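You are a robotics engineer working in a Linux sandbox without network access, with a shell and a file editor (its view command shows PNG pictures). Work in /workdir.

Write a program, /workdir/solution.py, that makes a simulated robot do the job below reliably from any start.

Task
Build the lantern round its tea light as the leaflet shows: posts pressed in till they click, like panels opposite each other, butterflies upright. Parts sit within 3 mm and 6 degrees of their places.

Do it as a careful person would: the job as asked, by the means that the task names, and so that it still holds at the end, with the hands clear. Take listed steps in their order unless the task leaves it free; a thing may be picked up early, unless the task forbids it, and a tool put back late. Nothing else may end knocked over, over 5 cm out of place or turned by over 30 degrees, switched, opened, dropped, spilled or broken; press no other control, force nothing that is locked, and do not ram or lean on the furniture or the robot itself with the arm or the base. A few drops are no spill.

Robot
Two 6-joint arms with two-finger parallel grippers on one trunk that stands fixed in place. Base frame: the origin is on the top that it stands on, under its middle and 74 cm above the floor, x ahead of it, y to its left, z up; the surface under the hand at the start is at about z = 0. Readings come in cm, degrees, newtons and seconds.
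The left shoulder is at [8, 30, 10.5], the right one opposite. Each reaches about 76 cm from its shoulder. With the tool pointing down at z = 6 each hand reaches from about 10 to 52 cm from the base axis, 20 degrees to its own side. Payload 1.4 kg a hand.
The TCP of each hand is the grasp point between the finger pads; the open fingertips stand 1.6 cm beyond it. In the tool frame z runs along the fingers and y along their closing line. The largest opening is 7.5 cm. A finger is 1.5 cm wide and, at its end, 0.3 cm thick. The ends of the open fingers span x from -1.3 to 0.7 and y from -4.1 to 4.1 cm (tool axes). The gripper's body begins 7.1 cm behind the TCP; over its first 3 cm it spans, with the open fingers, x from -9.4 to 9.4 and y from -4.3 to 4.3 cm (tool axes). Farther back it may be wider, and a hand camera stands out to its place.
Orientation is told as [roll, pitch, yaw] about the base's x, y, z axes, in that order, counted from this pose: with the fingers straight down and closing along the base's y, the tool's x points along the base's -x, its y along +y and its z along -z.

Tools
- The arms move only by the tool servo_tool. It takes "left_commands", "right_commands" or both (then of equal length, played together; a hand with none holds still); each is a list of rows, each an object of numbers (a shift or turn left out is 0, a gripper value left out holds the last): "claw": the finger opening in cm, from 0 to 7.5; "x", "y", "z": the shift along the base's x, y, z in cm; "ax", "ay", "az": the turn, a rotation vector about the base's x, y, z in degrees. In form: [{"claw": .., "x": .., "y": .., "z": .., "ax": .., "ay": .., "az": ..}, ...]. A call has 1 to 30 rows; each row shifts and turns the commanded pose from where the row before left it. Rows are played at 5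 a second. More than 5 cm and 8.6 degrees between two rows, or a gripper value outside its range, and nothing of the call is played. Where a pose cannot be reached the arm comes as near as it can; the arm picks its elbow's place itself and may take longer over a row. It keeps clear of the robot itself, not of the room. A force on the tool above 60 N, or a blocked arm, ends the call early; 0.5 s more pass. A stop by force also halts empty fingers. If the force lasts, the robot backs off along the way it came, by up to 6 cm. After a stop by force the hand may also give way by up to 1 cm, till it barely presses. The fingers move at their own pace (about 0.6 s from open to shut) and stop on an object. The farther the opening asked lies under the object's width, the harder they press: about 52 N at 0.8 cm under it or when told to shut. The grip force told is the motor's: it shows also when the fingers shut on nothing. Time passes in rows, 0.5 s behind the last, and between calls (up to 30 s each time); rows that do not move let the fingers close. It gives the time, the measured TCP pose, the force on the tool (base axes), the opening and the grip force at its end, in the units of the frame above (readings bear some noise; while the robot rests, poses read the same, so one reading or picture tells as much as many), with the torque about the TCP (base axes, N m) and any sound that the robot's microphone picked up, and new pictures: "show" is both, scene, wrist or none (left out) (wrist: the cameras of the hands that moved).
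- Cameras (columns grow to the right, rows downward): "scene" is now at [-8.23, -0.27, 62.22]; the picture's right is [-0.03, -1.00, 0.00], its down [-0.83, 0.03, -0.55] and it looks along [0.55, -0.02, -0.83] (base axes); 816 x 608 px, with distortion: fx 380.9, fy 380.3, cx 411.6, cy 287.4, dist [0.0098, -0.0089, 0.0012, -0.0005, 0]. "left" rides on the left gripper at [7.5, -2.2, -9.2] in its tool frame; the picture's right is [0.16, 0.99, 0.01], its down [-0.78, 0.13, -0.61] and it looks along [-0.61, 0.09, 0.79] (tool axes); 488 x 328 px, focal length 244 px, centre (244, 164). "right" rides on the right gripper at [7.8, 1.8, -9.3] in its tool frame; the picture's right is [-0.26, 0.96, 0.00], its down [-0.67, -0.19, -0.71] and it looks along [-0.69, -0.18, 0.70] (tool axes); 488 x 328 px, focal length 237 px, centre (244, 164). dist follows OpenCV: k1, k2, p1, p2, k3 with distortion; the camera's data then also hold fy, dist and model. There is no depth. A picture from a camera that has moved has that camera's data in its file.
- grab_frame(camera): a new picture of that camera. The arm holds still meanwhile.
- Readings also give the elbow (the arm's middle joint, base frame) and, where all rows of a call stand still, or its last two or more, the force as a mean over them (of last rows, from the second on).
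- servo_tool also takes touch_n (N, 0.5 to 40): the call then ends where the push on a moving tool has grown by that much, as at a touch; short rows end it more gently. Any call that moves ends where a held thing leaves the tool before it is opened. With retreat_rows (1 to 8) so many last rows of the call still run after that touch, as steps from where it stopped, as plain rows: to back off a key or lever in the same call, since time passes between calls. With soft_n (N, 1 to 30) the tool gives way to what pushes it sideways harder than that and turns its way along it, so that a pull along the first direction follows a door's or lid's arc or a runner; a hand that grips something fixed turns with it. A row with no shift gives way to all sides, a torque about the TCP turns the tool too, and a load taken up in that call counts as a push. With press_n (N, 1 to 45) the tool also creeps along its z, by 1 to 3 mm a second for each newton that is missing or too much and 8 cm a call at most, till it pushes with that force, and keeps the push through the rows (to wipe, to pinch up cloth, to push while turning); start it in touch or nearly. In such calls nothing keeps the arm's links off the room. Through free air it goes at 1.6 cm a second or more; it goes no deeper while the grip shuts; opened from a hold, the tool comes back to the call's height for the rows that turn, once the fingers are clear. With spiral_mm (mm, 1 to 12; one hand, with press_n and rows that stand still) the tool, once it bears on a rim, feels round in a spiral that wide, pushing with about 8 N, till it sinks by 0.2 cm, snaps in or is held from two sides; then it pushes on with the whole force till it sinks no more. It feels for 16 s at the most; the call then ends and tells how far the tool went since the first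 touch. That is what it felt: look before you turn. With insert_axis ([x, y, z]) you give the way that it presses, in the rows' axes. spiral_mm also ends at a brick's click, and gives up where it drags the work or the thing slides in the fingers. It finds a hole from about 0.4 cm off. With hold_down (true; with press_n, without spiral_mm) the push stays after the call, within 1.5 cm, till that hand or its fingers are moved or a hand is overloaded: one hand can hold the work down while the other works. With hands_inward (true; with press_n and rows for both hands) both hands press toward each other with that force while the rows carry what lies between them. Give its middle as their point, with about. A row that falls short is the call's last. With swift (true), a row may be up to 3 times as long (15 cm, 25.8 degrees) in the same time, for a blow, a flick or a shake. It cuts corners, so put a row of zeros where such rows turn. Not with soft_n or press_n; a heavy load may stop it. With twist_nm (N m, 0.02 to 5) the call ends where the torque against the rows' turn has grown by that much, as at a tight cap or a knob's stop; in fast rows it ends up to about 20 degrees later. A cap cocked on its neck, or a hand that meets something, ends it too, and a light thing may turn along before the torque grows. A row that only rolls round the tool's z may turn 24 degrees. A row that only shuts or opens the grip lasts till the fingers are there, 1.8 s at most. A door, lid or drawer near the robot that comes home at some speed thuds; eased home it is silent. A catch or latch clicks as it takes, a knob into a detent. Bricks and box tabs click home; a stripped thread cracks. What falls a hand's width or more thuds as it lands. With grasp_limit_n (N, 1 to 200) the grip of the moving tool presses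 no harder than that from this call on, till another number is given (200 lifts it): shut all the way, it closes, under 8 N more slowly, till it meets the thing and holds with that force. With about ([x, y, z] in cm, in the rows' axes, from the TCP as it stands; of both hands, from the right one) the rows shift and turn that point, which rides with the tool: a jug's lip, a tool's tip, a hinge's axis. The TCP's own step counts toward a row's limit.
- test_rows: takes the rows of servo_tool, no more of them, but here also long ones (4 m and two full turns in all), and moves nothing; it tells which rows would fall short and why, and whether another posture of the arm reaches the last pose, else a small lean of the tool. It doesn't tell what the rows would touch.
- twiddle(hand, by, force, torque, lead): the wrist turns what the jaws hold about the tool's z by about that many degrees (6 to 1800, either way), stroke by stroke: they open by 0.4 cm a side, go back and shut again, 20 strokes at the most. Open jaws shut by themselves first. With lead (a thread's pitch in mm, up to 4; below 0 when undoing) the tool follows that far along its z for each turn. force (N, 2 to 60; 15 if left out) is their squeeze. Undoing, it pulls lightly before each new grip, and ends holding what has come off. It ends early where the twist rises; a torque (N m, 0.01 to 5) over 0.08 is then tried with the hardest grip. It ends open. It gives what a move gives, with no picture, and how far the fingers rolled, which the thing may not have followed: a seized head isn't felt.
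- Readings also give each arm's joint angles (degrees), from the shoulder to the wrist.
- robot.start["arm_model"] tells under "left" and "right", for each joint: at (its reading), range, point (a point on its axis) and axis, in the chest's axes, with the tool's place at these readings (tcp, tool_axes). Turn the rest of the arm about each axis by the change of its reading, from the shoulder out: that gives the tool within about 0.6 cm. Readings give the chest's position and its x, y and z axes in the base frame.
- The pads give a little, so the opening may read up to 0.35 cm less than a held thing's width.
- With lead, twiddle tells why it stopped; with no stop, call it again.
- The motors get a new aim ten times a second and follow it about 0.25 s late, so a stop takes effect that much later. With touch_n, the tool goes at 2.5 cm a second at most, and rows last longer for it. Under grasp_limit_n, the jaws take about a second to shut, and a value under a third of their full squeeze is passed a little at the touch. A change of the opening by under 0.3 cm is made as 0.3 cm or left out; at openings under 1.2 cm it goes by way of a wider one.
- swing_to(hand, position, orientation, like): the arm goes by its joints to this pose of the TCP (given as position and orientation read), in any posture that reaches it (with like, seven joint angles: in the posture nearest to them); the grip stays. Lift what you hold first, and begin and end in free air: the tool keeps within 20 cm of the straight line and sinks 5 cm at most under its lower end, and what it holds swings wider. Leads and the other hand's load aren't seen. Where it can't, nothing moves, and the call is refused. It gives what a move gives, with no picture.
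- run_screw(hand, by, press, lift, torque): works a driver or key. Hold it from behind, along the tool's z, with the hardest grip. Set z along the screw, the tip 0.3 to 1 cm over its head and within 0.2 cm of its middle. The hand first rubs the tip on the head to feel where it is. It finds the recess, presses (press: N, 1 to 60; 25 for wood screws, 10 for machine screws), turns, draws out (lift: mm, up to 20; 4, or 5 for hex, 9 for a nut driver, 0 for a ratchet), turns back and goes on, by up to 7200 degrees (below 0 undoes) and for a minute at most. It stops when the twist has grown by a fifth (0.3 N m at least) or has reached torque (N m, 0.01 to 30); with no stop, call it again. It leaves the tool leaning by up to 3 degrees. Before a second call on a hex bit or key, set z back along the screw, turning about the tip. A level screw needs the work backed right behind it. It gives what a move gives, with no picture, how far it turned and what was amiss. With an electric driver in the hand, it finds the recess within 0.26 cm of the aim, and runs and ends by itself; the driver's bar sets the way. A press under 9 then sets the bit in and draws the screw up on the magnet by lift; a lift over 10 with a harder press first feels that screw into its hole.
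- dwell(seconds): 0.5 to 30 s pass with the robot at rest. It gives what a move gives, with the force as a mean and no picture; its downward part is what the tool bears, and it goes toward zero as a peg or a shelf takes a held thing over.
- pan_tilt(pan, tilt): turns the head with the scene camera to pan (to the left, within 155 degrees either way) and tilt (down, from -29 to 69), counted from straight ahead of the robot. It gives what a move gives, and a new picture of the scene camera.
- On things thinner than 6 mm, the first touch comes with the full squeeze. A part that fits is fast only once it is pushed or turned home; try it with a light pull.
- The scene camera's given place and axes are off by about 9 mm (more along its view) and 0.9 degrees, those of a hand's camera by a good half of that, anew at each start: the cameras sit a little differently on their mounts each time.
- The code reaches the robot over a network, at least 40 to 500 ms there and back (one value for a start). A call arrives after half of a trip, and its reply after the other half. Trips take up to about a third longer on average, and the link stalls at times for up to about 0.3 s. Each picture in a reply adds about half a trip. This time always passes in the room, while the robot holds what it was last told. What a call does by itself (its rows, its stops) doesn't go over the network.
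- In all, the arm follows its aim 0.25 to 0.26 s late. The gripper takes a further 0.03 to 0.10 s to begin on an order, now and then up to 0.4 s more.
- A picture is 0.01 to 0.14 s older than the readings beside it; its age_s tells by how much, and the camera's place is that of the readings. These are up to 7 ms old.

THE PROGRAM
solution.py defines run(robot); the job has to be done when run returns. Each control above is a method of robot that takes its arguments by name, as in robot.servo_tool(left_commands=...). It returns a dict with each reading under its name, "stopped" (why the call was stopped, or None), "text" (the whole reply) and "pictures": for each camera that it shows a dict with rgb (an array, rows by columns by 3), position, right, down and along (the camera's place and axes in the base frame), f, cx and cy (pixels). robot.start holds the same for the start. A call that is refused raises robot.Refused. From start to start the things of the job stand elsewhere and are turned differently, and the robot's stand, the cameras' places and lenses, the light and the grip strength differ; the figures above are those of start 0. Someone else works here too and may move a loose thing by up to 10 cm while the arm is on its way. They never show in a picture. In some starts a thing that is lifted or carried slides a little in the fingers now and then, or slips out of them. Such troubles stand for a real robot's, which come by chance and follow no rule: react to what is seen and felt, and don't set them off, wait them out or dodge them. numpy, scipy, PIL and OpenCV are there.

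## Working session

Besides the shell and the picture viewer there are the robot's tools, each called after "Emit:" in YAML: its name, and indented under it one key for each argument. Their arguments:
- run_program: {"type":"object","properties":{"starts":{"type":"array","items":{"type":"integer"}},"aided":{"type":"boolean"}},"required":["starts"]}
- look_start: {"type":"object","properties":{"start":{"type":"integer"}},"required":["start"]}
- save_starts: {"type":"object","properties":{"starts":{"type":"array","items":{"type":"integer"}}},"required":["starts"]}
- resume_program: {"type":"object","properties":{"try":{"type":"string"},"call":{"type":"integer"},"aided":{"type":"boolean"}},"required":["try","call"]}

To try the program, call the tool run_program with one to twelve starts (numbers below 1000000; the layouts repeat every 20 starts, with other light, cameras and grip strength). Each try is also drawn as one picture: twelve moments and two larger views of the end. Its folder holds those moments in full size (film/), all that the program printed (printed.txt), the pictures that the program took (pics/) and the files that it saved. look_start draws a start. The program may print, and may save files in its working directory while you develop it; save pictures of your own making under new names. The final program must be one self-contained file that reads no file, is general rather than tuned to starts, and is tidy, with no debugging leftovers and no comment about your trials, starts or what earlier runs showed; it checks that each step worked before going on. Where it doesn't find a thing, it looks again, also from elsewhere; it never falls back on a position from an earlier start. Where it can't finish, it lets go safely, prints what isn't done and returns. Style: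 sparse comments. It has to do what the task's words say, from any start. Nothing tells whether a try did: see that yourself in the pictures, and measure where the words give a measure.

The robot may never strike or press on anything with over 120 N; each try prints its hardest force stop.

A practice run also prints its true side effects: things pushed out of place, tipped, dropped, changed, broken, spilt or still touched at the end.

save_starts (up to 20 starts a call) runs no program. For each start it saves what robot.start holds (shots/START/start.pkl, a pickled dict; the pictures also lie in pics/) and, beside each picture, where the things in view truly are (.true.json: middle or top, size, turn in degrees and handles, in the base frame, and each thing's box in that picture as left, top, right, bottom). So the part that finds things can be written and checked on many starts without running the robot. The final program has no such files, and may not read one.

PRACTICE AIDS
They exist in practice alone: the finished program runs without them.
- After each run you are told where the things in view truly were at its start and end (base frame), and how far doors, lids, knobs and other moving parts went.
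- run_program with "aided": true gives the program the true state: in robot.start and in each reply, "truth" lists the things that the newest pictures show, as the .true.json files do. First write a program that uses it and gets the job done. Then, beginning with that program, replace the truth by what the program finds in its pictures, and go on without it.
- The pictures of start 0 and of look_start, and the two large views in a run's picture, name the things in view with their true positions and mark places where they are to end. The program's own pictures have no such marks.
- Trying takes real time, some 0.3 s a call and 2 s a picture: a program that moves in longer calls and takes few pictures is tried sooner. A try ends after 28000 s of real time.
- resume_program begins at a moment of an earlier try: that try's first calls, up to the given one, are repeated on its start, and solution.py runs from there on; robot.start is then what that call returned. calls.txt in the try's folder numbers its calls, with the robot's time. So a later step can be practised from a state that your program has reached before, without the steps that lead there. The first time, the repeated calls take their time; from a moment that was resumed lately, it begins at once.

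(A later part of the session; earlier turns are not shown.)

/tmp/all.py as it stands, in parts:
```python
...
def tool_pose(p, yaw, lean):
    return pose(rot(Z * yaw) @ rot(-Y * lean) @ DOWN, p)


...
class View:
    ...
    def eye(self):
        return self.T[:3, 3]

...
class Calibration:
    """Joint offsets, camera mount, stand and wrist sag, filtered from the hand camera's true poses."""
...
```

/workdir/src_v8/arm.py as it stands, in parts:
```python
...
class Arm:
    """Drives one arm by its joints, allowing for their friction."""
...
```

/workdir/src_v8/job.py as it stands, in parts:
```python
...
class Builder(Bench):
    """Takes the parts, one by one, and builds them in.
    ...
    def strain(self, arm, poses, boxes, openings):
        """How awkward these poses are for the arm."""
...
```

```bash
cd /workdir && sed -n 523,1171p solution.py
```

```text
# ---------------------------------------------------------------- fitting edge models

CORNERS = np.array([[1.0, 1, 0], [-1, 1, 0], [-1, -1, 0], [1, -1, 0]])


def outline(points, sign=1):
    """Edges round a face, each as: one end, the other end, a point on its brighter side."""
    a = np.asarray(points, float)
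    b = np.roll(a, -1, 0)
    return np.stack([a, b, (a + b) / 2 + sign * 0.1 * unit(a.mean(0) - (a + b) / 2)], 1)


def circle(radius, z, count=16):
    a = np.arange(count) * 2 * np.pi / count
    return np.stack([radius * np.cos(a), radius * np.sin(a), np.full(count, z)], 1)


def silhouette(eye, corners):
    """The edges that bound a convex body as the eye sees it, each with the body's middle as third point."""
    middle = corners.mean(0)
    rays = (corners - eye) @ np.linalg.svd([middle - eye])[2].T
    ring = corners[cv2.convexHull(np.float32(rays[:, 1:] / rays[:, :1]), returnPoints=False).ravel()]
    return np.stack([ring, np.roll(ring, -1, 0), np.broadcast_to(middle, ring.shape)], 1)


def behind(eye, points, boxes):
    """Which points a box hides from the eye."""
    hidden = np.zeros(len(points), bool)
    for T, half in boxes:
        e, p = apply(inv(T), eye), apply(inv(T), points)
        d = np.where(np.abs(p - e) < 1e-9, 1e-9, p - e)
        a, b = (-np.asarray(half) - e) / d, (np.asarray(half) - e) / d
        enter, leave = np.minimum(a, b).max(1), np.maximum(a, b).min(1)
        hidden |= (enter < leave) & (enter < 0.998) & (leave > 0)
    return hidden


class Sight:
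    """The edges of a model (a function of its parameters) as one view should show them."""

    CONTRAST = 6.0

    def __init__(self, view, edges, image, boxes=None):
        self.view, self.edges, self.image, self.boxes = view, edges, image, boxes

    def points(self, x):
        edges = self.edges(x)[self.edge]
        return edges[:, 0] + self.along[:, None] * (edges[:, 1] - edges[:, 0])

    def lay(self, x):
        view = self.view
        ends = view.project(self.edges(x))
        counts = np.clip(np.round(norm(ends[:, 1] - ends[:, 0]) / 2.0 - 0.5), 1, 40).astype(int)
        self.edge = np.repeat(np.arange(len(ends)), counts)
        self.along = np.concatenate([(np.arange(n) + 1) / (n + 1) for n in counts])
        normal = unit(ends[:, 1] - ends[:, 0])[:, ::-1] * [1, -1]
        normal *= np.where(((ends[:, 2] - ends[:, 0]) * normal).sum(1) < 0, -1, 1)[:, None]
        points = self.points(x)
        uv = view.project(points)
        keep = view.shows(points)
        if self.boxes:
            keep &= ~behind(view.eye, points, self.boxes(x))
        self.edge, self.along, self.uv = self.edge[keep], self.along[keep], uv[keep]
        self.normal = normal[self.edge]

    def slopes(self, uv, normal):
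        d = sample(self.image, uv + 0.7 * normal) - sample(self.image, uv - 0.7 * normal)
        return d if self.image.ndim == 2 else norm(d)

    def support(self, x):
        s = self.slopes(self.view.project(self.points(x)), self.normal)
        return s / (np.abs(s) + 2 * self.CONTRAST)

    def match(self, x, reach):
        self.lay(x)
        steps = np.arange(-np.ceil(2 * reach) - 1, np.ceil(2 * reach) + 2) / 2
        normal = self.normal[:, None]
        s = self.slopes(self.uv[:, None] + steps[:, None] * normal, normal)
        before, here, after = s[:, :-2], s[:, 1:-1], s[:, 2:]
        peaks = (here >= before) & (here > after) & (here > self.CONTRAST)
        score = peaks * np.sqrt(np.abs(here)) * np.exp(-0.5 * (steps[1:-1] / reach) ** 2)
        at = np.arange(len(s)), np.argmax(score, 1)
        fine = 0.25 * (after - before)[at] / np.maximum((2 * here - before - after)[at], 1e-6)
        self.found = self.uv + (steps[1:-1][at[1]] + np.clip(fine, -0.5, 0.5))[:, None] * self.normal
        self.weight = peaks[at] * np.abs(here[at]) / (np.abs(here[at]) + self.CONTRAST)

    def misses(self, x):
        return ((self.view.project(self.points(x)) - self.found) * self.normal).sum(1)


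class Fit:
    """Draws a model's edges onto those in the pictures; x is held to its start by the given spread."""

    def __init__(self, sights, start, spread, reaches):
        x = start = np.array(start, float)
        n = len(x)
        hold = np.r_[spread, [0.4] * len(sights)] ** -2.0
        bleed = np.zeros(len(sights))
        for reach in reaches:
            rows, misses = [], []
            for k, s in enumerate(sights):
                s.match(x, reach)
                r = s.misses(x)
                J = np.zeros((len(r), len(hold)))
                for i in range(n):
                    J[:, i] = (s.misses(x + 1e-3 * np.eye(n)[i]) - r) / 1e-3
                J[:, n + k] = s.image.ndim == 2
                rows.append(J)
                misses.append(r)
            J, r0 = np.vstack(rows), np.concatenate(misses)
            weight = np.concatenate([s.weight for s in sights])
            step = np.r_[np.zeros(n), bleed]
            for width in (0.8, 0.6, 0.45, 0.35):
                r = r0 + J @ step
                w = 3 * weight / (1 + (r / (width * reach)) ** 2) ** 2
                H = (J.T * w) @ J + np.diag(hold)
                step -= np.linalg.solve(H, (J.T * w) @ r + hold * (step + np.r_[x - start, 0 * bleed]))
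            x, bleed = x + step[:n], step[n:]
        good = (weight > 0) & (np.abs(r0 + J @ step) < 0.8)
        self.x, self.cover = x, np.linalg.inv(H)[:n, :n]
        self.count, self.share = int(good.sum()), good.sum() / (len(good) + 3)


def best_fit(fits):
    return max(fits, key=lambda fit: fit.share)


# ---------------------------------------------------------------- the things of the kit

BASE_TOP, SOCKET = 1.41, 3.64
POST_LENGTH, POST_HALF = 9.6, 0.648
PEG_LENGTH, PEG_HALF = 0.89, 0.36
POST_TOP = BASE_TOP + POST_LENGTH - PEG_LENGTH
PANEL_HALF = np.array([3.3, 0.1, 4.125])
EAVES, KNOB = 4.52, 0.95
PAD = np.array([-0.25, 0, 0.5])
TIP = np.array([0, 0, 1.6])


def quartered(edges):
    return np.vstack([apply(turned(yaw), edges) for yaw in (0, 90, 180, 270)])


def pinch(at, lean, pad=PAD):
    """The tool's pose in which this point of its fingers is at that place."""
    return tool_pose(at, 0, lean) @ shift(-pad)


class Thing:
    """A rigid thing at pose T, k times its nominal size, with the parts that stand in it.

    Its solids are boxes (middle, half sizes). It is searched for at its turns, in steps of one cell;
    spread tells how far (3 shifts, 3 turns) a fit may then move it.
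    """

    solids = ()
    turns, cell = (0,), 0.2
    spread = (0.5, 0.5, 0.002, 0.01, 0.01, 4)

    def __init__(self, T, k=1.0):
        self.T, self.k = T, k
        self.parts = []

    def edges(self, eye):
        """Pairs of a picture's feature and the edges that show in it, in the thing's frame."""
        return []

    def marks(self, eye):
        """Pairs of a feature and of points (brighter, darker) that tell the thing from afar."""
        marks = []
        for feature, edges in self.edges(eye):
            pairs = []
            for a, b, c in edges:
                across = unit(c - a - unit(b - a) * ((c - a) @ unit(b - a))) * 1.6 * self.cell
                n = min(8, int(norm(b - a) / (5 * self.cell)) + 1)
                pairs += [[p + across, p - across] for p in np.linspace(a, b, 2 * n + 1)[1::2]]
            marks.append((feature, np.array(pairs)))
        return marks

    def boxes(self, margin=0.0, T=None):
        T = self.T if T is None else T
        return [(T @ shift(np.multiply(at, self.k)), np.multiply(half, self.k) + margin) for at, half in self.solids]

    def move(self, T):
        for part in self.parts:
            part.T = T @ inv(self.T) @ part.T
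        self.T = T

    def scan(self, view, span, turns=None, count=1, T=None, tilts=((0, 0),)):
        """Slides and turns the thing about T; gives the best scores with their poses."""
        T, turns = self.T if T is None else T, turns or self.turns
        poses = [pose(rot([*tilt, 0]) @ rot(Z * turn) @ T[:3, :3], T[:3, 3]) for turn in turns for tilt in tilts]
        marks = [[(feature, pair) for feature, pairs in self.marks(apply(inv(P), view.eye) / self.k)
                  for pair in apply(P, pairs * self.k) - T[:3, 3]] for P in poses]
        n = int(span / self.cell)
        rim = 2 + int(max(np.abs(pair[:, :2]).max() for row in marks for _, pair in row) / self.cell)
        cells = np.stack(np.mgrid[-n - rim:n + rim + 1, -n - rim:n + rim + 1], -1) @ [X, Y]

        @lru_cache(None)
        def plane(feature, level):
            uv = view.project(T[:3, 3] + (cells + Z * level) * self.cell)
            clear = view.inside(uv) & (sample(view.hidden, uv) < 0.5)
            return np.where(clear, sample(getattr(view, feature), uv), np.nan)

        def patch(feature, offset):
            i, j, level = np.round(offset / self.cell).astype(int)
            return plane(feature, level)[rim + i:rim + i + 2 * n + 1, rim + j:rim + j + 2 * n + 1]

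        scores = np.zeros((len(poses), 2 * n + 1, 2 * n + 1), np.float32)
        for index, row in enumerate(marks):
            for feature, (bright, dark) in row:
                step = np.nan_to_num(patch(feature, bright) - patch(feature, dark), copy=False)
                scores[index] += step / (np.abs(step) + 20)
            scores[index] /= len(row)
        best, found = scores.max(0), []
        for _ in range(count):
            i, j = np.unravel_index(np.argmax(best), best.shape)
            found.append((best[i, j], shift(cells[rim + i, rim + j] * self.cell) @ poses[scores[:, i, j].argmax()]))
            cv2.circle(best, (int(j), int(i)), 12, -1, -1)
        return found

    def fit(self, views, T, hiding=(), spread=None, reaches=(4, 3, 2, 1.5, 1.5), pivot=(0, 0, 0), scaling=1e-5):
        """Draws the thing's edges, begun at T, onto the pictures; the result holds the pose T and size k."""
        def place(x):
            return T @ shift(pivot) @ pose(rot(x[3:6]), x[:3]) @ inv(shift(pivot))

        def hiders(x):
            own = [box for part in self.parts for box in part.boxes(-0.03, place(x) @ inv(self.T) @ part.T)]
            return [*hiding, *self.boxes(-0.08, place(x)), *own]

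        sights = [Sight(view, lambda x, edges=edges: apply(place(x), edges * x[6]), getattr(view, feature), hiders)
                  for view in views for feature, edges in self.edges(apply(inv(T), view.eye) / self.k)]
        fit = Fit(sights, np.r_[np.zeros(6), self.k], [*(spread or self.spread), scaling], reaches)
        fit.T, fit.k = place(fit.x), fit.x[6]
        return fit


class Leaflet(Thing):
    name = "leaflet"
    turns, cell, likely = range(-40, 41, 2), 0.5, 0.42
    LEAN = pose(rot(Y * 29.5), 0)
    RIM = [[0, 20.2, 14], [0, 20.2, 0], [0, 0, 0], [0, -20.2, 0], [0, -20.2, 14]]

    def edges(self, eye):
        edges = apply(self.LEAN, outline(self.RIM)[:4])
        return [("blue", edges), ("grey", edges)]

    def boxes(self, margin=0.0, T=None):
        return [((self.T if T is None else T) @ self.LEAN @ shift([5, 0, 15]), np.array([5, 22, 15]) + margin)]


class Lantern(Thing):
    name = "base"
    solids = [([0, 0, BASE_TOP / 2], [5, 5, BASE_TOP / 2])]
    turns, level, likely = range(-44, 46, 4), 0, 0.3

    def edges(self, eye):
        posts = [inv(self.T) @ part.T for part in self.parts if isinstance(part, Post)]
        sockets = [outline(CORNERS * 0.39 + corner * SOCKET + Z * BASE_TOP, -1) for corner in CORNERS
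                   if all(corner @ T[:3, 3] < SOCKET for T in posts)]
        edges = [("pale", np.vstack([outline(CORNERS * 5 + Z * BASE_TOP), *sockets]))]
        if eye[2] > POST_TOP + 7:
            edges += [("blue", apply(pose(T[:3, :3], T[:3, 3] / self.k), Post.TOP)) for T in posts]
        return edges


class Rack(Thing):
    name = "rack"
    solids = [([0, 0, 0.6], [6.72, 8.44, 0.6]), ([-2.32, 0, 1.7], [3.9, 6.7, 0.5])]
    turns, cell, level, likely = range(0, 360, 4), 0.3, 0, 0.42
    ROWS = (-6.05, -2.02, 2.02, 6.05)

    def edges(self, eye):
        return [("wood", silhouette(eye, block(*self.solids[0])))]

    def rows(self, kind):
        if not self.parts:
            return self.ROWS
        return [(inv(self.T) @ part.T)[1, 3] / self.k for part in self.parts if isinstance(part, kind)]

    def marks(self, eye):
        dyed = [[[x, y, 8.8], [4.56, y + x / 4, 1.2]] for y in self.rows(Panel) for x in (-5.1, -3.2, -1.4, 0.5)]
        tops = [[[4.56, y, 9.96], [4.56 + x, y, 9.96]] for y in self.rows(Post) for x in (-1.2, 1.2)]
        stocked = [(feature, np.array(pairs)) for feature, pairs in (("dyed", dyed), ("blue", tops)) if pairs]
        return super().marks(eye) + stocked

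    def stock(self, view):
        """Notes its posts and panels; the two most teal of these are the butterfly panels."""
        slots = [self.T @ shift(np.array([-2.32, y, 9.3]) * self.k) for y in self.ROWS]
        band = np.linspace([-2.4, 0, -0.8], [2.4, 0, -0.8], 15)
        slots.sort(key=lambda T: np.median(sample(view.tint[..., 0], view.project(apply(T, band)))))
        self.parts = [Panel(T, self.k, colour) for T, colour in zip(slots, ("purple", "purple", "teal", "teal"))]
        self.parts += [Post(self.T @ shift(np.array([4.56, y, 9.96]) * self.k), self.k) for y in self.ROWS]


class Part(Thing):
    """A thing to be built in; T is at the middle of its top.

    It meets its seat's mouth at rise above the seat, is dipped in by dip, and is in once it has sunk by bite.
    It is aimed within leeway, and may be off by slides in the fingers and by play in its seat.
    While it is held, the camera looks at its cue, or past it through windows (shares of the picture's width).
    """

    likeness, lookalikes = (0, 90, 180, 270), (0,)
    span, tilts, reaches = 1.3, ((0, 0),), (4, 3, 2, 1.5, 1.5)
    squeeze, lift, glides = 200, 2.5, (0,)
    cue, windows, afar, doubt = np.zeros(3), (), 30, 0.025
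    leeway = (0.04, 0.04, 0.1, 0.4, 0.4, 0.4)

    def __init__(self, T, k):
        super().__init__(T, k)
        self.sighting = self.origin = self.lying = None
        self.clicked = False

    @property
    def foot(self):
        return shift(-Z * self.height * self.k)

    @property
    def alike(self):
        """The turns of its frame that leave it as it is."""
        return [turned(yaw) for yaw in self.likeness]

    def outline(self):
        return np.vstack([apply(T, box_points(half, 1.6)) for T, half in self.boxes(T=np.eye(4))])

    def held(self):
        """The model by which the hand's camera sees it between the fingers."""
        return self

    def pad(self, view, T):
        return apply(inv(T) @ view.tool, PAD)

    def swung(self, view):
        pad = self.pad(view, self.T)
        return [self.T @ shift(pad) @ pose(rot(Y * angle), 0) @ shift(-pad) for angle in range(-15, 16)]

    def slipped(self, view):
        return [T @ shift([slant * slide, 0, slide]) for T in self.swung(view)
                for slide in np.arange(-2.1, 0.5, 0.15) for slant in (-0.25, 0, 0.25)]

    def in_hand(self, view, hiding):
        """Fits it as it hangs between the pads, where it may have slid or swung from T."""
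        sights = [Sight(view, lambda T, edges=edges: apply(T, edges * self.k), blur(getattr(view, feature), 1.2))
                  for feature, edges in self.edges(apply(inv(self.T), view.eye) / self.k)]
        for sight in sights:
            sight.lay(self.T)
        starts = sorted(self.slipped(view), key=lambda T: -sum(sight.support(T).sum() for sight in sights))
        kept, *others = [self.fit([view], T, hiding, self.slides, pivot=self.pad(view, T))
                         for T in (self.T, *starts[:3])]
        moved = best_fit(others)
        return moved if moved.share > kept.share + self.doubt else kept

    def convinces(self, fit, view):
        return fit.share > 0.6 and fit.count >= 15

    def spot(self, view, span, hiding):
        """Finds the part near where it is thought to be; tells whether it did."""
        likeliest = self.scan(view, span, tilts=self.tilts)[0][1]
        starts = [likeliest @ turned(yaw) for yaw in self.lookalikes] + [self.T]
        fit = best_fit(self.fit([view], T, hiding, reaches=self.reaches) for T in starts)
        if not self.convinces(fit, view):
            return False
        self.T = min((fit.T @ turn for turn in self.alike), key=lambda T: norm(gap(T, self.T)))
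        return True

    def confirm(self, view, hiding):
        """Tells whether the part is still where it was seen; with that earlier view, its distance is measured too."""
        before = self.T[:3, 3]
        if not self.spot(view, 1.3, hiding):
            return False
        if self.sighting:
            ray = unit(self.T[:3, 3] - view.eye)
            slant, off = np.cross([ray, before - self.T[:3, 3]], unit(before - self.sighting.eye))
            crossing = shift(ray * (slant @ off) / (slant @ slant + 0.01)) @ self.T
            fit = self.fit([self.sighting, view], crossing, hiding, (0.5, 0.5, 0.6, *self.spread[3:]), self.reaches)
            self.sighting = view
            if fit.share > 0.65:
                self.T = fit.T
        return True


class Post(Part):
    name = "post"
    solids = [([0, 0, -POST_LENGTH / 2], [POST_HALF, POST_HALF, POST_LENGTH / 2])]
    turns, cell, level, likely = range(0, 90, 9), 0.07, POST_LENGTH, 0.66
    spread, reaches = (0.3, 0.3, 0.002, 0.01, 0.01, 6), (2.5, 2, 1.5, 1.5)
    height, width, opening, lift = POST_LENGTH, 1.28, 2.8, 3.0
    rise, dip, bite = PEG_LENGTH, 0.45, 0.25
    cue = -Z * 11
    leeway = (0.035, 0.035, 0.1, 0.6, 0.6, 0.8)
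    play = (0.2, 0.2, 0.05, 0.01, 0.01, 3)
    TOP = quartered([[[0.64, 0.27, 0], [0.64, 0.64, 0], [0.3, 0.3, 0]],
                     [[0.27, 0.64, 0], [0.64, 0.64, 0], [0.3, 0.3, 0]],
                     [[0.3, 0.27, 0], [0.64, 0.27, 0], [0.6, 0.6, 0]],
                     [[0.27, 0.3, 0], [0.27, 0.64, 0], [0.6, 0.6, 0]],
                     [[0.3, -0.27, 0], [0.3, 0.27, 0], [0, 0, 0]]])

    def edges(self, eye):
        return [("blue", self.TOP)] + (self.flanks(eye) if self.sighting else [])

    def marks(self, eye):
        return super().marks(eye)[:1]

    def flanks(self, eye):
        edges = silhouette(eye, block(-Z * 3.5, [POST_HALF, POST_HALF, 3.5]))
        return [("colour", edges[edges[:, 0, 2] != edges[:, 1, 2]])]

    def confirm(self, view, hiding):
        flanks = PostFlanks(self.T, self.k)
        return super().confirm(view, hiding) or flanks.fit([view], self.T, hiding, reaches=(1.5,)).share > 0.6

    def held(self):
        return HeldPost(self.T, self.k)

    def fallen(self):
        return LyingPost(self)

    def grips(self):
        """Poses of the tool in the part's frame, each after its cost."""
        return [(abs(lean - 15) / 15 + (3 - depth) / 1.5, pinch(-Z * depth, lean))
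                for lean in (5, 15, 22, 30, 38) for depth in (3, 2.2)]


class PostFlanks(Post):
    spread = (0.03, 0.03, 0.002, 0.3, 0.3, 0.5)

    def edges(self, eye):
        return self.flanks(eye)


class HeldPost(Post):
    solids = ()
    slides, doubt = (0.05, 0.04, 0.02, 0.4, 0.5, 0.5), 0.2

    def edges(self, eye):
        o, p, end, neck = POST_HALF, PEG_HALF, -POST_LENGTH, PEG_LENGTH - POST_LENGTH
        back = -X if abs(eye[1]) > 1.5 * o else Z
        lines = [([o, o, neck] + 1.3 * back, [o, o, neck], Y), ([o, o, neck], [o, p + 0.1, neck], -Z),
                 ([p, p, end] + 0.4 * back, [p, p, end], Y), ([p, p, end], [p, -p, end], -Z),
                 ([p, -p, end], [p, -p, end + 0.4], -Y), ([o, -0.26, neck], [o, -o, neck], -Z),
                 ([o, -o, neck], [o, -o, neck + 1.5], -Y)]
        rounded = np.array([[a, b, a + 0.1 * out] for a, b, out in lines]) - X * 0.05
        return [("pale", rounded * [*np.sign(eye[:2]), 1])]

    def slide(self, view):
        """How far it has slid up from T, told by where the dark line of its groove ends."""
        near = np.sign(apply(inv(self.T), view.eye))
        z = np.arange(self.pad(view, self.T)[2] - 1.5, 2, 0.02)
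        lines = [[POST_HALF * near[0], y * near[1], 0] for y in (-0.42, 0.02, 0.42)] + z[:, None, None] * Z
        light = sample(view.light, view.project(apply(self.T, lines * self.k)))
        groove = np.clip(light[:, ::2] - light[:, 1:2], -0.1, 0.1).mean(1)
        return z[np.argmax(np.cumsum(groove - 0.04))] * self.k + 0.04

    def slipped(self, view):
        return self.swung(view)


class Panel(Part):
    """Where the hand has no room to follow, it is let glide down the last of its grooves."""

    solids, likeness = [(-Z * PANEL_HALF, PANEL_HALF)], (0, 180)
    turns, cell = range(-8, 9, 2), 0.1
    spread = (0.3, 0.3, 0.002, 3, 0.01, 3)
    height, width, opening = 2 * PANEL_HALF[2], 0.2, 2.3
    rise, dip, bite = POST_TOP - BASE_TOP, 0.7, 0.5
    glides = (0, 0.7, 1.4, 2.1, 2.8, 3.5)
    cue = np.array([-3.6, 0, -8.9])
    play = (0.04, 0.2, 0.3, 1, 0.3, 2)
    RIM = np.vstack([s * np.array([[3.3, 0, 3.9], [3.08, 0, 4.125], [-3.08, 0, 4.125], [-3.3, 0, 3.9]])
                     for s in (1, -1)]) - Z * PANEL_HALF

    def __init__(self, T, k, colour):
        super().__init__(T, k)
        self.colour, self.name = colour, colour + " panel"

    def edges(self, eye):
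        return [(self.colour, silhouette(eye, np.vstack([self.RIM + Y * 0.1, self.RIM - Y * 0.1])))]

    def held(self):
        return HeldPanel(self.T, self.k, self.colour)

    def fallen(self):
        return LyingPanel(self)

    def grips(self):
        return [(abs(lean - 10) / 15 + abs(depth - 3.2) / 2 + abs(along) / 3, pinch([along, 0, -depth], lean))
                for lean, depth, along in product((2, 10, 16, 22, 29, 36, 44), (2.2, 3.2, 4.4), (-2.2, -1.2, 0))]


class HeldPanel(Panel):
    """Seen edge-on, its face mirrors the surroundings; the near rim and its bright upper chamfer stand out."""

    solids = ()
    slides = (0.07, 0.04, 0.2, 0.4, 0.3, 0.5)

    def edges(self, eye):
        foot, knee, top = self.RIM[[7, 0, 1]] * [np.sign(eye[0]), 1, 1]
        sides = [[foot + Y * y, knee + Y * y, foot] for y in (0.1, -0.1)]
        tip, *chamfer = [[a + Y * 0.1, a - Y * 0.1, b] for a, b in ((foot, knee), (knee, top), (top, knee))]
        return super().edges(eye) + [(self.colour, np.array(sides + [tip] * 6)), ("blue", np.array(chamfer * 5))]

    def slipped(self, view):
        return [self.T @ shift(Z * z) for z in np.arange(-2.4, 1.5, 0.06)]


class TeaLight(Part):
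    name = "tea light"
    solids, likeness = [([0, 0, -0.75], [1.5, 1.5, 0.75])], range(0, 360, 6)
    level, likely, span = 2.5, 0.58, 3
    spread = (0.5, 0.5, 0.6, 0.01, 0.01, 0.01)
    height, width, opening, squeeze = 1.5, 3.6, 5.2, 8
    rise, dip, bite = 0.5, 0.4, 0.22
    windows, afar = (0.5,), 16
    leeway = (0.05, 0.05, 0.12, 1, 1, 5)
    slides = (0.1, 0.04, 0.1, 0.4, 2, 0.01)
    play = (0.2, 0.2, 0.2, 0.01, 0.01, 3)
    RIM = outline(circle(1.79, -0.07, 20))

    def edges(self, eye):
        return [("blue", self.RIM)]

    def marks(self, eye):
        rim = super().marks(eye)[0][1]
        wall = [[0.5 * p * [1, 1, 0], p] for p in circle(1.8, -0.8) if unit(p[:2]) @ unit(eye[:2]) > 0.3]
        return [("blue", rim), ("grey", rim[::2]), ("pale", np.vstack([rim * [[0.4], [1.05]], wall, wall]))]

    def convinces(self, fit, view):
        """From close by, the dark wick tells it from the base's empty ring, and that it is the right way up."""
        middle = sample(view.light, view.project(apply(fit.T, box_points([0.45, 0.45, 0], 0.06))))
        far = norm((view.tool - fit.T)[:3, 3]) > 4.5
        return super().convinces(fit, view) and (far or np.median(middle) - middle.min() > 0.045)

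    def held(self):
        return ShadedTeaLight(self.T, self.k)

    def grips(self):
        return [(abs(lean - 3) / 8, pinch(-Z * self.k, lean, TIP))
                for lean in (-37, -31, -24, -16, -7, 3, 12, 22, 30, 35, 39, 42)]


class ShadedTeaLight(TeaLight):
    def edges(self, eye):
        return [("colour", self.RIM)]


class Roof(Part):
    name = "roof"
    solids = [([0, 0, -4.93], [4.71, 4.71, 0.42]), ([0, 0, -4], [3.1, 3.1, 0.55]),
              ([0, 0, -2.9], [1.44, 1.44, 0.53]), ([0, 0, -1.1], [0.95, 0.95, 1.1])]
    turns, level, likely, span = range(0, 90, 6), 6.36, 0.42, 3
    tilts = [(a, b) for a in range(-10, 11, 5) for b in range(-10, 11, 5) if a * a + b * b < 150]
    spread, reaches = (0.5, 0.5, 0.7, 4, 4, 4), (7, 5, 4, 3, 2, 1.5)
    height, width, opening = 5.36, 1.85, 3.8
    rise, dip, bite = 0.74, 0.55, 0.33
    windows = (0.15, 0.85)
    leeway = (0.04, 0.04, 0.12, 0.5, 0.5, 0.5)
    slides = (0.2, 0.1, 0.2, 2, 3, 2)
    play = spread
    SLOPE = unit([3.265, 0, -2.15])
    DOTS = np.array([[2.59, y, 1.396 - EAVES] for y in (-1.15, 0, 1.15)])

    def edges(self, eye):
        eaves, top, ring = CORNERS * 4.71 - Z * EAVES, CORNERS * 1.445 + Z * (2.15 - EAVES), circle(0.25, 0, 8)
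        dots = np.vstack([outline(dot + ring[:, :1] * self.SLOPE + ring[:, 1:2] * Y, -1) for dot in self.DOTS])
        frame = np.vstack([outline(eaves), outline(top), np.stack([eaves, top, 0 * top], 1)])
        return [("colour", frame), ("pale", quartered(dots))]

    def marks(self, eye):
        side = unit(np.cross(eye, Z))
        disc = circle(1, 0, 12)[:, :2] @ [side, unit(np.cross(eye, side))]
        knob = np.stack([0.45 * disc, 1.45 * disc], 1) - Z * KNOB
        eaves = quartered([[[4.1, y, 0.4 - EAVES], [5.5, y, -EAVES]] for y in (-3.3, -1.1, 1.1, 3.3)])
        dots = quartered([[dot + 0.65 * s * self.SLOPE, dot] for dot in self.DOTS for s in (1, -1)])
        marks = [("teal", knob), ("pale", knob[:, ::-1]), ("grey", eaves)]
        return marks + [("pale", dots)] if norm(eye) < 45 else marks

    def grips(self):
        return [(abs(lean - 10) / 10, pinch(-Z * KNOB * self.k, lean)) for lean in (-8, 2, 10, 18, 27, 36)]


class Lying(Part):
    """A part that has fallen over; z is normal to its upper face, and x points to its top."""

    likeness, lookalikes = (0,), (0, 180)
    turns, cell = range(0, 180, 6), 0.25
    spread, reaches = (0.6, 0.6, 0.8, 10, 10, 6), (8, 6, 4, 3, 2, 1.5)

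    def __init__(self, part):
        super().__init__(shift(part.T[:3, 3]), part.k)
        self.part, self.name, self.origin = part, "fallen " + part.name, self.T

    @property
    def standing(self):
        """The part's own frame in this one."""
        return pose(self.AXES, np.array([self.part.height / 2, 0, -self.height / 2]) * self.k)

    def grips(self):
        return [(abs(lean) / 12 + (x + 2.9), upright([x, 0, 0.3 - self.height], yaw) @ pinch([0, 0, 0], lean, TIP))
                for lean, x, yaw in product((-20, -10, 0, 10, 20, 30), (-2.9, -2.2, -1.5, 0.5, 2.8), (0, 180))]


class LyingPost(Lying):
    solids = [(-Z * POST_HALF, [POST_LENGTH / 2, POST_HALF, POST_HALF])]
    level, likely = 2.3, 0.58
    tilts = [(0, 0), (12, 0), (-12, 0), (0, 12), (0, -12)]
    spread = (0.6, 0.6, 0.8, 2, 8, 6)
    height, width, opening = 2 * POST_HALF, Post.width, Post.opening
    AXES = np.array([-Z, Y, X]).T

    def edges(self, eye):
        end, neck = POST_LENGTH / 2, PEG_LENGTH - POST_LENGTH / 2
        face = outline([[neck, -POST_HALF, 0], [end, -POST_HALF, 0], [end, POST_HALF, 0], [neck, POST_HALF, 0]])[:3]
        peg = outline([[neck, PEG_HALF, 0], [-end, PEG_HALF, 0], [-end, -PEG_HALF, 0], [neck, -PEG_HALF, 0]])[:3]
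        return [("blue", np.vstack([face, face[1:2], face[1:2]] + [peg + Z * (PEG_HALF - POST_HALF)] * 3))]

    def marks(self, eye):
        sides = [[[x, 0.4 * s, 0], [x, 1.3 * s, -0.6]] for x in np.linspace(-4, 4, 6) for s in (1, -1)]
        ends = [[[4.3 * s, y, 0], [5.6 * s, y, -0.6]] for y in (-0.3, 0.3) for s in (1, -1)]
        return [(feature, np.array(sides + ends)) for feature in ("blue", "grey")]


class LyingPanel(Lying):
    solids = [(-Z * 0.1, PANEL_HALF[[2, 0, 1]])]
    level, likely = 1.2, 0.45
    tilts = [(a, b) for a in range(-51, 52, 17) for b in range(-51, 52, 17) if a * a + b * b < 3000]
    height, width, opening, squeeze = 0.2, 2 * PANEL_HALF[0], 7.5, 15
    AXES = np.array([Y, Z, X]).T
    DOTS = np.array([[x, 0.78 * n, 0] for x in (3.3, -3.3) for n in range(-3, 4)])
    WINGS = [outline(circle(radius, 0) + [x, y, 0])[:8] * [1, s, 1]
             for x, y, radius in ((1.55, 1.72, 0.8), (-1.5, 1.36, 0.6)) for s in (1, -1)]

    def __init__(self, part):
        super().__init__(part)
        self.likeness, self.motif = ((0,), self.WINGS) if part.colour == "teal" else ((0, 180), [])

    def edges(self, eye):
        white = [outline(circle(0.17, 0, 4) + dot) for dot in self.DOTS] + self.motif
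        return [(self.part.colour, outline(CORNERS * PANEL_HALF[[2, 0, 1]])), ("pale", np.vstack(white))]

    def marks(self, eye):
        rim = np.array([[3.7, y, 0] for y in (-2.4, 0, 2.4)] + [[x, 2.9, 0] for x in (-3, -1, 1, 3)])
        rim = np.stack([rim, rim + np.array([X] * 3 + [Y] * 4)], 1)
        motif = np.array([[[2.7, 2.6 * s, 0], [1.45, 1.45 * s, 0]] for s in (1, -1)])
        dots = np.stack([self.DOTS, self.DOTS * [0.86, 1, 1]], 1)
        marks = [(self.part.colour, np.vstack([rim, -rim, motif, -motif]))]
        return marks + [("pale", dots[::2])] if norm(eye) < 28 else marks
```

```bash
cd /workdir && sed -n 159,359p solution.py; cat runs/031_start111/pics/416_right.json | head -30; cat src/dev.py | head -120
```

```text
# ---------------------------------------------------------------- pictures

PITCH = 2.0


def blur(image, sigma):
    return cv2.GaussianBlur(image, (0, 0), sigma)


def grow(mask, pixels):
    kernel = cv2.getStructuringElement(cv2.MORPH_ELLIPSE, (2 * abs(pixels) + 1,) * 2)
    return (cv2.dilate if pixels > 0 else cv2.erode)(mask.astype(np.uint8), kernel) > 0


def sample(image, uv):
    flat = np.nan_to_num(uv.reshape(-1, 2)).astype(np.float32)
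    n = len(flat)
    flat = np.vstack([flat, np.zeros((-n % 256 + 256, 2), np.float32)]).reshape(-1, 256, 2)
    out = cv2.remap(image, flat, None, cv2.INTER_LINEAR, borderMode=cv2.BORDER_REPLICATE)
    return out.reshape((-1,) + image.shape[2:])[:n].reshape(uv.shape[:-1] + image.shape[2:])


class View:
    """A picture with its camera's pose T (axes: right, down, along)."""

    def __init__(self, picture):
        self.rgb = np.ascontiguousarray(picture["rgb"])
        self.h, self.w = self.rgb.shape[:2]
        self.f = picture["f"]
        self.K = np.array([[self.f, 0, picture["cx"] - 0.5],
                           [0, picture.get("fy", self.f), picture["cy"] - 0.5], [0, 0, 1]])
        self.dist = np.array(picture.get("dist", np.zeros(5)), float)
        u, _, vt = np.linalg.svd(np.array([picture[k] for k in ("right", "down", "along")]).T)
        self.told = pose(u @ vt, picture["position"])
        self.T = self.tool = self.told
        self.located = True
        self.log = np.log(self.rgb.astype(np.float32) + 10)
        soft = blur(self.log, 0.8)
        self.colour = blur(self.rgb.astype(np.float32), 0.6)
        self.pale = self.colour @ np.float32([0.55, 0, 0.45])
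        self.blue = self.colour @ np.float32([0, 0, 1])
        self.wood = self.colour @ np.float32([1, -0.3, -0.7])
        self.teal = self.colour @ np.float32([-1.3, 0.5, 0.5])
        self.purple = self.colour @ np.float32([0.35, -1.15, 0.65])
        self.dyed = np.maximum(self.teal, self.purple)
        self.hidden = np.zeros((self.h, self.w), np.float32)
        self.light = soft.mean(2)
        self.tint = np.dstack([soft[..., 1] - soft[..., 0], soft[..., 1] - soft[..., 2]])
        self.grey = -100 * norm(self.tint)

    @property
    def eye(self):
        return self.T[:3, 3]

    def project(self, points):
        c = (points - self.eye) @ self.T[:3, :3]
        xy = c[..., :2] / np.maximum(c[..., 2:], 0.1)
        if self.dist.any():
            k1, k2, p1, p2, k3 = self.dist
            x, y = np.clip(xy[..., 0], -2, 2), np.clip(xy[..., 1], -2, 2)
            r = np.minimum(x * x + y * y, 3)
            xy = xy * (1 + r * (k1 + r * (k2 + r * k3)))[..., None] + np.stack(
                [2 * p1 * x * y + p2 * (r + 2 * x * x), p1 * (r + 2 * y * y) + 2 * p2 * x * y], -1)
        return xy * self.K[[0, 1], [0, 1]] + self.K[:2, 2]

    def bearings(self, uv):
        uv = np.asarray(uv, float)
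        xy = cv2.undistortPoints(uv.reshape(-1, 1, 2), self.K, self.dist).reshape(uv.shape)
        return unit(np.concatenate([xy, np.ones_like(xy[..., :1])], -1))

    def on_mat(self, uv):
        d = self.bearings(uv) @ self.T[:3, :3].T
        return self.eye - d * self.eye[2] / np.minimum(d[..., 2:], -1e-3)

    def inside(self, uv, margin=2):
        return ((uv >= margin) & (uv <= np.array([self.w, self.h]) - 1 - margin)).all(-1)

    def cover(self, boxes):
        """Blanks out what the boxes hide."""
        for T, half in boxes:
            corners = np.clip(self.project(apply(T, block(0, half))), -9999, 9999)
            cv2.fillConvexPoly(self.hidden, cv2.convexHull(corners.round().astype(np.int32)), 1)

    def shows(self, points):
        uv = self.project(points)
        clear = (sample(self.hidden, uv) < 0.5) | (apply(inv(self.tool), points)[..., 0] > 0.6)
        return clear & self.inside(uv, 3) & ((points - self.eye) @ self.T[:3, 2] > 1)


def mat_mask(view):
    """The pixels that have the commonest greenish tint of the bench."""
    tint = blur(view.tint, 1.2)
    v, u = np.mgrid[0:view.h:4, 0:view.w:4]
    near = norm(view.on_mat(np.dstack([u, v])) - [25, 0, 0]) < 32
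    green = near & (tint[v, u, 0] > 0.08) & (tint[v, u, 0] < 0.95) & (view.light[v, u] > np.log(62))
    if green.sum() < 100:
        return np.zeros((view.h, view.w), bool)
    counts, ea, eb = np.histogram2d(*tint[v, u][green].T, bins=100, range=[[-1.5, 1.5]] * 2)
    i, j = np.unravel_index(np.argmax(blur(counts, 1.0)), counts.shape)
    commonest = np.array([ea[i], eb[j]]) + 0.015
    return norm(tint - commonest) < 0.09 + 0.1 * commonest[0]


def thin_lines(view, mask):
    """Points on the thin bright lines within the mask, and the lines' directions there."""
    image = blur(view.log.mean(2), 0.9)
    gx, gy, xx, yy, xy = (cv2.Sobel(image, cv2.CV_32F, *order) / scale for order, scale in
                          (((1, 0), 8), ((0, 1), 8), ((2, 0), 4), ((0, 2), 4), ((1, 1), 4)))
    sine, cosine = -2 * blur(xy, 1.5), blur(yy - xx, 1.5)
    angle = 0.5 * np.arctan2(sine, cosine)
    nx, ny = np.cos(angle), np.sin(angle)
    curve = -(xx * nx * nx + 2 * xy * nx * ny + yy * ny * ny)
    step = (gx * nx + gy * ny) / np.maximum(curve, 1e-6)
    ridge = grow(mask, -2) & (curve > 0.003) & (curve < 0.09) & (np.abs(step) < 0.55)
    ridge = np.pad(ridge[2:-2, 2:-2], 2)
    if ridge.sum() < 150:
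        return np.zeros((2, 0, 2))
    strength = np.hypot(sine, cosine) * curve
    v, u = np.nonzero(ridge & (strength > np.percentile(strength[ridge], 35)))
    n = np.stack([nx[v, u], ny[v, u]], 1)
    uv, along = np.stack([u, v], 1) + n * step[v, u, None], n[:, ::-1] * [1, -1]
    # Unlike grain, a line goes on to either side.
    bends = sample(np.dstack([xx, 2 * xy, yy]), uv + np.multiply.outer([-7, -4, 4, 7], along)).mean(0)
    lasting = -(bends * n[:, [0, 0, 1]] * n[:, [0, 1, 1]]).sum(1) > 0.3 * curve[v, u]
    return uv[lasting], along[lasting]


class Grid:
    """The lines of the cutting mat in one picture; they tell where its camera truly is."""

    def __init__(self, view):
        self.view = view
        self.rays = self.normals = np.zeros((0, 3))
        uv, along = thin_lines(view, mat_mask(view))
        if len(uv) >= 100:
            self.rays = view.bearings(uv)
            self.normals = unit(np.cross(self.rays, view.bearings(uv + along)))
            some = self.rays[::10]
            self.plainest = some[np.argmax((some @ self.rays.T > 0.985).sum(1) * (some @ view.T[2, :3]) ** 4)]

    def crossings(self, T, within):
        """Where the lines' points lie on the mat, within so many degrees of its plainest patch."""
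        d, n = self.rays @ T[:3, :3].T, np.abs(self.normals @ T[:2, :3].T)
        keep = (d[:, 2] < -0.35) & (n.min(1) < 0.25 * n.max(1))
        keep &= self.rays @ self.plainest > np.cos(np.radians(within))
        d, axis = d[keep], np.argmax(n[keep], 1)
        far = -T[2, 3] / d[:, 2]
        return d, axis, far, T[axis, 3] + far * d[np.arange(len(d)), axis]

    def lock(self, T, stretch, turns=(0.0,), within=180):
        """The height, heading and phase near T at which the lines fall in step."""
        best = (-1.0, T)
        scales = np.exp(np.arange(-stretch, stretch, 0.006))
        for turn in turns:
            R = rot(Z * turn) @ T[:3, :3]
            d, axis, _, u = self.crossings(pose(R, [0, 0, T[2, 3]]), within)
            every = max(1, len(u) // 2000)
            d, axis, u = d[::every], axis[::every], u[::every]
            waves = np.exp(2j * np.pi / PITCH * np.outer(scales, u)) * d[:, 2] ** 2
            sums = np.stack([waves[:, axis == k].sum(1) for k in (0, 1)], 1)
            k = np.argmax(np.abs(sums).sum(1))
            if np.abs(sums[k]).sum() > best[0]:
                xy = T[:2, 3] + wrap(-np.angle(sums[k]) * PITCH / (2 * np.pi) - T[:2, 3], PITCH)
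                best = (np.abs(sums[k]).sum(), pose(R, np.r_[xy, T[2, 3] * scales[k]]))
        return best[1]

    def refine(self, T, within=180):
        """The pose that puts the lines on the lattice, its information and the share that fits."""
        for width in (2.5, 2.0, 1.5, 1.2, 1.0, 0.8, 0.6, 0.5, 0.5):
            d, axis, far, u = self.crossings(T, within)
            m = np.eye(3)[axis]
            m[:, 2] = -d[np.arange(len(d)), axis] / d[:, 2]
            pixels = self.view.f / (far * norm(m))
            r = wrap(u, PITCH) * pixels
            J = np.hstack([m, np.radians(far[:, None] * np.cross(d, m))]) * pixels[:, None]
            w = np.exp(-0.5 * (r / np.minimum(width, 0.17 * PITCH * pixels)) ** 2) * (PITCH * pixels > 5)
            H = (J.T * w) @ J
            T = nudge(T, np.linalg.solve(H + np.eye(6), -(J.T * w) @ r))
        wide = PITCH * pixels > 5
        hits = (np.abs(r) < 0.6) - 1.2 / (PITCH * pixels)
        share = min(hits[wide & (axis == k)].sum() / ((wide & (axis == k)).sum() + 60) for k in (0, 1))
        return T, H, share

    def locate(self, T):
        """The camera's pose in the mat's frame, begun from T, with its information; or None."""
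        if not len(self.rays):
            return None
        found = self.refine(self.lock(T, 0.04))
        if found[2] < 0.6:
            other = [self.lock(T, 0.16, range(-10, 11, 2), 10)]
            for within in (10, 14, 20, 30, 180):
                other = self.refine(other[0], within)
            found = max(found, other, key=lambda f: f[2])
        found[0][:2, 3] = T[:2, 3] + wrap(found[0][:2, 3] - T[:2, 3], PITCH)
        return found if found[2] > 0.45 else None

    def heading(self):
        n = self.normals @ self.view.T[:3, :3].T
        return np.degrees(np.angle(np.exp(4j * np.arctan2(n[:, 1], n[:, 0])).sum())) / 4


{"position": [26.48, -30.15, 23.46], "right": [-0.4094, 0.9122, -0.013], "down": [0.7407, 0.3407, 0.5791], "along": [0.5327, 0.2274, -0.8152], "f": 227.7, "cx": 244.0, "cy": 164.0, "age_s": 0.023}

import pickle,time,traceback
np.set_printoptions(linewidth=250,suppress=True,precision=2)
LOG=[];OUT=[None];PUSH=[];JOB=[None]
def trace(*a):
    if OUT[0]: print(*[round(float(x),2) if isinstance(x,(float,np.floating)) else x for x in a],file=OUT[0],flush=True)
_vi=View.__init__
def _init(self,p): _vi(self,p);self.pic=p
View.__init__=_init
_bi=Bench.__init__
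def _binit(self,r): JOB[0]=self;_bi(self,r)
Bench.__init__=_binit
def trace_view(arm,v):
    j=JOB[0];th=[(type(t).__name__,t.name,t.T.copy(),t.k,w.name) for w in j.things for t in (w,*w.parts)]
    o=dict(pic=v.pic,T=v.T,things=th,hold=getattr(j,'hold',None),located=v.located)
    if arm: o.update(hand=arm.hand,mount=arm.model.mount,open=arm.opening,q=arm.q,truth=arm.reply.get('truth'))
    LOG.append(o);trace('view',len(LOG)-1,arm.hand if arm else 'scene',v.located,arm.reply['t'] if arm else '')
def trace_push(arm,f):
    PUSH.append((arm.side,arm.aim,arm.q,arm.force,arm.reply[arm.hand+'_moment'],f))
    trace('push',f,arm.force,arm.tool[:3,3],[l for l in arm.reply['text'].split('\n') if l.startswith('heard')])
_run=run
def run(robot):
    OUT[0]=open('out.txt','w');t=time.process_time()
    try: _run(robot)
    except Exception: trace(traceback.format_exc());print(traceback.format_exc()[-150:])
    finally: trace('cpu',time.process_time()-t);pickle.dump(LOG,open('log.pkl','wb'));pickle.dump(PUSH,open('push.pkl','wb'))
PLAYS=[];_play=Arm.play
def _pl(self,aims,way=(),**o):
    import sys
    q=self.q;r=_play(self,aims,way,**o)
    PLAYS.append((self.side,sys._getframe(1).f_code.co_name,self.reply['t'],q,self.q,np.array(aims[-4:]),self.lead.copy(),self.breakaway.copy(),len(LOG)));return r
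Arm.play=_pl
_run2=run
def run(robot):
    _run2(robot);pickle.dump(PLAYS,open('plays.pkl','wb'))
```

View /workdir/runs/031_start111/pics/416_right.png

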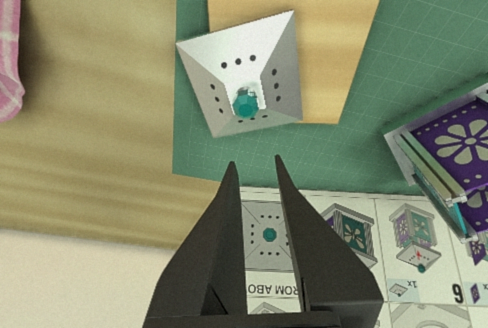

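```bash
cd /workdir && cat > repro.py <<'EOF'
import numpy as np, solution as S, types
arm = S.Arm.__new__(S.Arm)
arm.side, arm.model, arm.refused = -1, S.Calibration(-1, np.eye(4)), [np.array([0, 25., 75, 80, 90, 0])]
arm.opening = arm.claw = 7.5; arm.load = np.zeros((0, 3))
for p in ([90, -30, 10], [30, -25, 10]):
    try: print(p, S.Builder.strain(None, arm, [S.tool_pose(p, 0, 10)], [S.TABLE], [3]))
    except Exception as e: print(p, repr(e))
EOF
python3 repro.py; grep -n -B3 -A3 "trace_push" src/arm.py; grep -n -A10 "def strain" src/job.py; grep -n -A6 "except (Failed" src/job.py; cat ed.py; grep -n -B1 -A1 "^ *trace" src/*.py | grep -v "^src/dev" | cut -c1-170
```

```text
[90, -30, 10] TypeError("unsupported operand type(s) for -: 'NoneType' and 'float'")
[30, -25, 10] 0.3756250000000899
264-    def bear(self, q, point, force):
265-        aim = np.clip(q - self.q + self.beyond(self.q, point, force), LOW + 0.3, HIGH - 0.3)
266-        done = self.play([*np.linspace(self.aim, aim, 4)[1:], aim, aim])
267:        trace_push(self, force)
268-        return done
269-
270-    def relax(self):
246:    def strain(self, arm, poses, boxes, openings):
247-        """How awkward these poses are for the arm."""
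248-        joints = [arm.model.joints(T) for T in poses]
249-        free = min(map(joint_room, joints))
250-        room = min(arm.room(q, boxes, openings, False) for q in joints) if free > 2.5 else 0
251-        stretch = norm(poses[0][:2, 3] - [6, 30 * arm.side]) / 40
252-        refusals = sum(np.exp(-(norm(joints[0] - q) / 10) ** 2) for q in arm.refused)
253-        cost = 0.06 * max(0, 9 - free) ** 2 + 10 * max(0, 0.9 - room) ** 2 + stretch ** 2 + refusals
254-        return np.inf if room < 0.15 else cost
255-
256-    def facing(self, arm, part, grip, seat):
693:            except (Failed, ValueError, self.robot.Refused) as trouble:
694-                trace("TROUBLE", trouble, "" if isinstance(trouble, Failed) else __import__("traceback").format_exc())
695-                reason = str(trouble)
696-        raise Failed(reason)
697-
698-    def panel_steps(self):
699-        """Gives each panel its side, like ones opposite, as suits the arms best."""
def sub(path,*pairs):
    path='/workdir/src/'+path+'.py';s=open(path).read()
    for a,b in pairs:
        assert s.count(a)==1,(path,a,s.count(a))
        s=s.replace(a,b)
    open(path,'w').write(s)

def swap(path,a,b,new):
    path='/workdir/src/'+path+'.py';s=open(path).read()
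    i=s.index(a);j=s.index(b,i) if b else len(s)
    open(path,'w').write(s[:i]+new+s[j:])
src/arm.py-110-            if reply["stopped"] or short:
src/arm.py:111:                trace("STOP", reply["stopped"], short and reply["text"][short.start():][:170])
src/arm.py-112-                self.note(reply)
--
src/arm.py-266-        done = self.play([*np.linspace(self.aim, aim, 4)[1:], aim, aim])
src/arm.py:267:        trace_push(self, force)
src/arm.py-268-        return done
--
src/arm.py-284-        self.model.place(view, self.q, self.mat, landmark)
src/arm.py:285:        trace_view(self, view)
src/arm.py-286-        return view
--
src/calib.py-93-            crossed = flank - self.last_flank
src/calib.py:94:            trace("play", crossed, surprise, self.backlash)
src/calib.py-95-            self.backlash = np.clip(self.backlash + crossed * np.clip(surprise, -0.4, 0.4) / 12, 0.01, 0.3)
--
--
src/drop1.py-16-            new=[t for t in r['truth'] if key in t['name'] and min(norm(np.subtract(t['centre'],c)) for c in old)>0.9]
src/drop1.py:17:            trace('FELL',key,z,[(t['centre'],t['tilt'],np.subtract(t['foot_top_z'],z0)) for t in new])
src/drop1.py-18-            for t in new[:1]:
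--
src/drop2.py-13-            arm.claw=part.width+1.2;arm.follow((way+way[::-1])[n:n+4]);arm.grip(0)
src/drop2.py:14:            trace('DROPPED',part.name,(arm.tool@self.hold@part.foot)[:3,3]);raise Failed('test drop')
src/drop2.py-15-    return _insp(self,arm,part)
--
src/job.py-42-        view.T = self.head
src/job.py:43:        trace_view(None, view)
src/job.py-44-        return view
--
src/job.py-91-        off = (self.lantern.T[:3, 3] - fit.T[:3, 3]) @ self.mat[:3, :3]
src/job.py:92:        trace("landmark", off, fit.share, fit.count)
src/job.py-93-        if fit.share < 0.6 or norm(wrap(off, PITCH)) > 0.4:
--
src/job.py-151-                 and all(apply(inv(leaflet.T), T[:3, 3])[0] < 0 for leaflet in leaflets)]
src/job.py:152:        trace("candidates", thing.name, [(round(float(s), 2), *T[:2, 3].round().tolist()) for s, T in found[:4]])
src/job.py-153-        return [T for score, T in found[:4] if score > least]
--
src/job.py-158-                fit = self.lantern.fit([view], T, scaling=1e-5 if self.close_ups else 0.04)
src/job.py:159:                trace("lantern", fit.share, fit.count, fit.k)
src/job.py-160-                if fit.share > 0.72:
--
src/job.py-204-    def resize(self, k):
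src/job.py:205:        trace("scale", self.lantern.k, k, [part.name for part in self.rack.parts])
src/job.py-206-        for thing in (self.lantern, self.rack, self.tea_light, self.roof, *self.rack.parts):
--
src/job.py-220-        off = gap(fit.T, lantern.T)
src/job.py:221:        trace("track", view.located, fit.share, fit.count, off[[0, 1, 2, 5]])
src/job.py-222-        if fit.share < 0.5 or fit.count < 20:
--
src/job.py-300-                break
src/job.py:301:        trace("PLAN", part.name, plan[0], arm.hand, grip[:3, 3], np.degrees(np.arcsin(grip[0, 2])))
src/job.py-302-        part.T = part.T @ turn
--
src/job.py-320-        arm.trim(part.T @ grip, Z, (0.06, 0.06, 0.12, 0.6, 0.6, 0.8))
src/job.py:321:        trace("at", gap(part.T @ grip, arm.tool))
src/job.py-322-        if norm(gap(part.T @ grip, arm.tool)[:3]) > 0.5:
--
src/job.py-363-            slide = min(part.held().slide(view), -self.slid)
src/job.py:364:            trace("slide", slide)
src/job.py-365-            if abs(slide) > (0.15 if afar else 0.27):
--
src/job.py-370-        fit = part.held().in_hand(view, self.boxes(margin=0.05))
src/job.py:371:        trace("gauge", fit.share, fit.count, gap(inv(view.tool @ self.hold) @ fit.T, np.eye(4)))
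src/job.py-372-        if fit.share < 0.55 or fit.count < 10:
--
src/job.py-432-            sure = self.hover(arm, part, shift((0.25 * rate / rate[2] + bias + feel) @ self.lantern.T[:3, :3]) @ mouth)
src/job.py:433:            trace("HOVER", sure, 10 * gap(inv(self.lantern.T @ mouth) @ arm.tool @ self.hold @ part.foot, np.eye(4)))
src/job.py-434-            if sure:
--
src/job.py-439-                sure = self.watch(arm, part)
src/job.py:440:                trace("DIP", part.name, misses, 10 * gap(inv(self.lantern.T @ mouth) @ arm.tool @ self.hold @ part.foot, np.eye(4)), arm.force)
src/job.py-441-                if depth() > part.bite and (isinstance(part, Post) or self.lower(arm, part, seat)):
--
src/job.py-462-            arm.line(shift(Z * height) @ T)
src/job.py:463:            trace("lower", height, left(), arm.force)
src/job.py-464-            if left() > max(height, -0.2) + 0.6:
--
src/job.py-511-            off[2] = max(off[2], 0)
src/job.py:512:            trace("SEATED", part.name, turn, fit.share, fit.count, off)
src/job.py-513-            if len(views) >= needed and part.convinces(fit, views[0]) and norm(off[:3]) < 0.28 and norm(off[3:]) < 5:
--
src/job.py-581-            raise Failed(f"the {lying.name} could not be handed over as it lay")
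src/job.py:582:        trace("OFFER", giver.hand, round(grip[1, 1]), round(np.degrees(np.arcsin(grip[0, 2]))), station[:3, 3], round(np.degrees(np.arcsin(station[2, 0])))
src/job.py-583-        giver.travel(station @ inv(self.hold), self.obstacles(giver))
--
src/job.py-693-            except (Failed, ValueError, self.robot.Refused) as trouble:
src/job.py:694:                trace("TROUBLE", trouble, "" if isinstance(trouble, Failed) else __import__("traceback").format_exc())
src/job.py-695-                reason = str(trouble)
--
src/job.py-722-            to_do.remove(parts[0].name)
src/job.py:723:            trace("DONE", parts[0].name, self.busy.reply["t"])
src/job.py-724-
--
src/job.py-756-    except Exception as trouble:
src/job.py:757:        trace(__import__("traceback").format_exc())
src/job.py-758-        print(f"Stopped: {trouble}. Not built in: {', '.join(to_do)}.")
--
src/job.py-762-    except Exception as trouble:
src/job.py:763:        trace(__import__("traceback").format_exc())
src/job.py-764-        print(f"The hands are not cleared away: {trouble}.")
--
src/things.py-234-        fit = best_fit(self.fit([view], T, hiding, reaches=self.reaches) for T in starts)
src/things.py:235:        trace("spot", self.name, fit.share, fit.count, gap(fit.T, self.T))
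src/things.py-236-        if not self.convinces(fit, view):
--
src/things.py-250-            fit = self.fit([self.sighting, view], crossing, hiding, (0.5, 0.5, 0.6, *self.spread[3:]), self.reaches)
src/things.py:251:            trace("stereo", fit.share, norm(slant), gap(crossing, self.T)[:3], gap(fit.T, self.T))
src/things.py-252-            self.sighting = view
```

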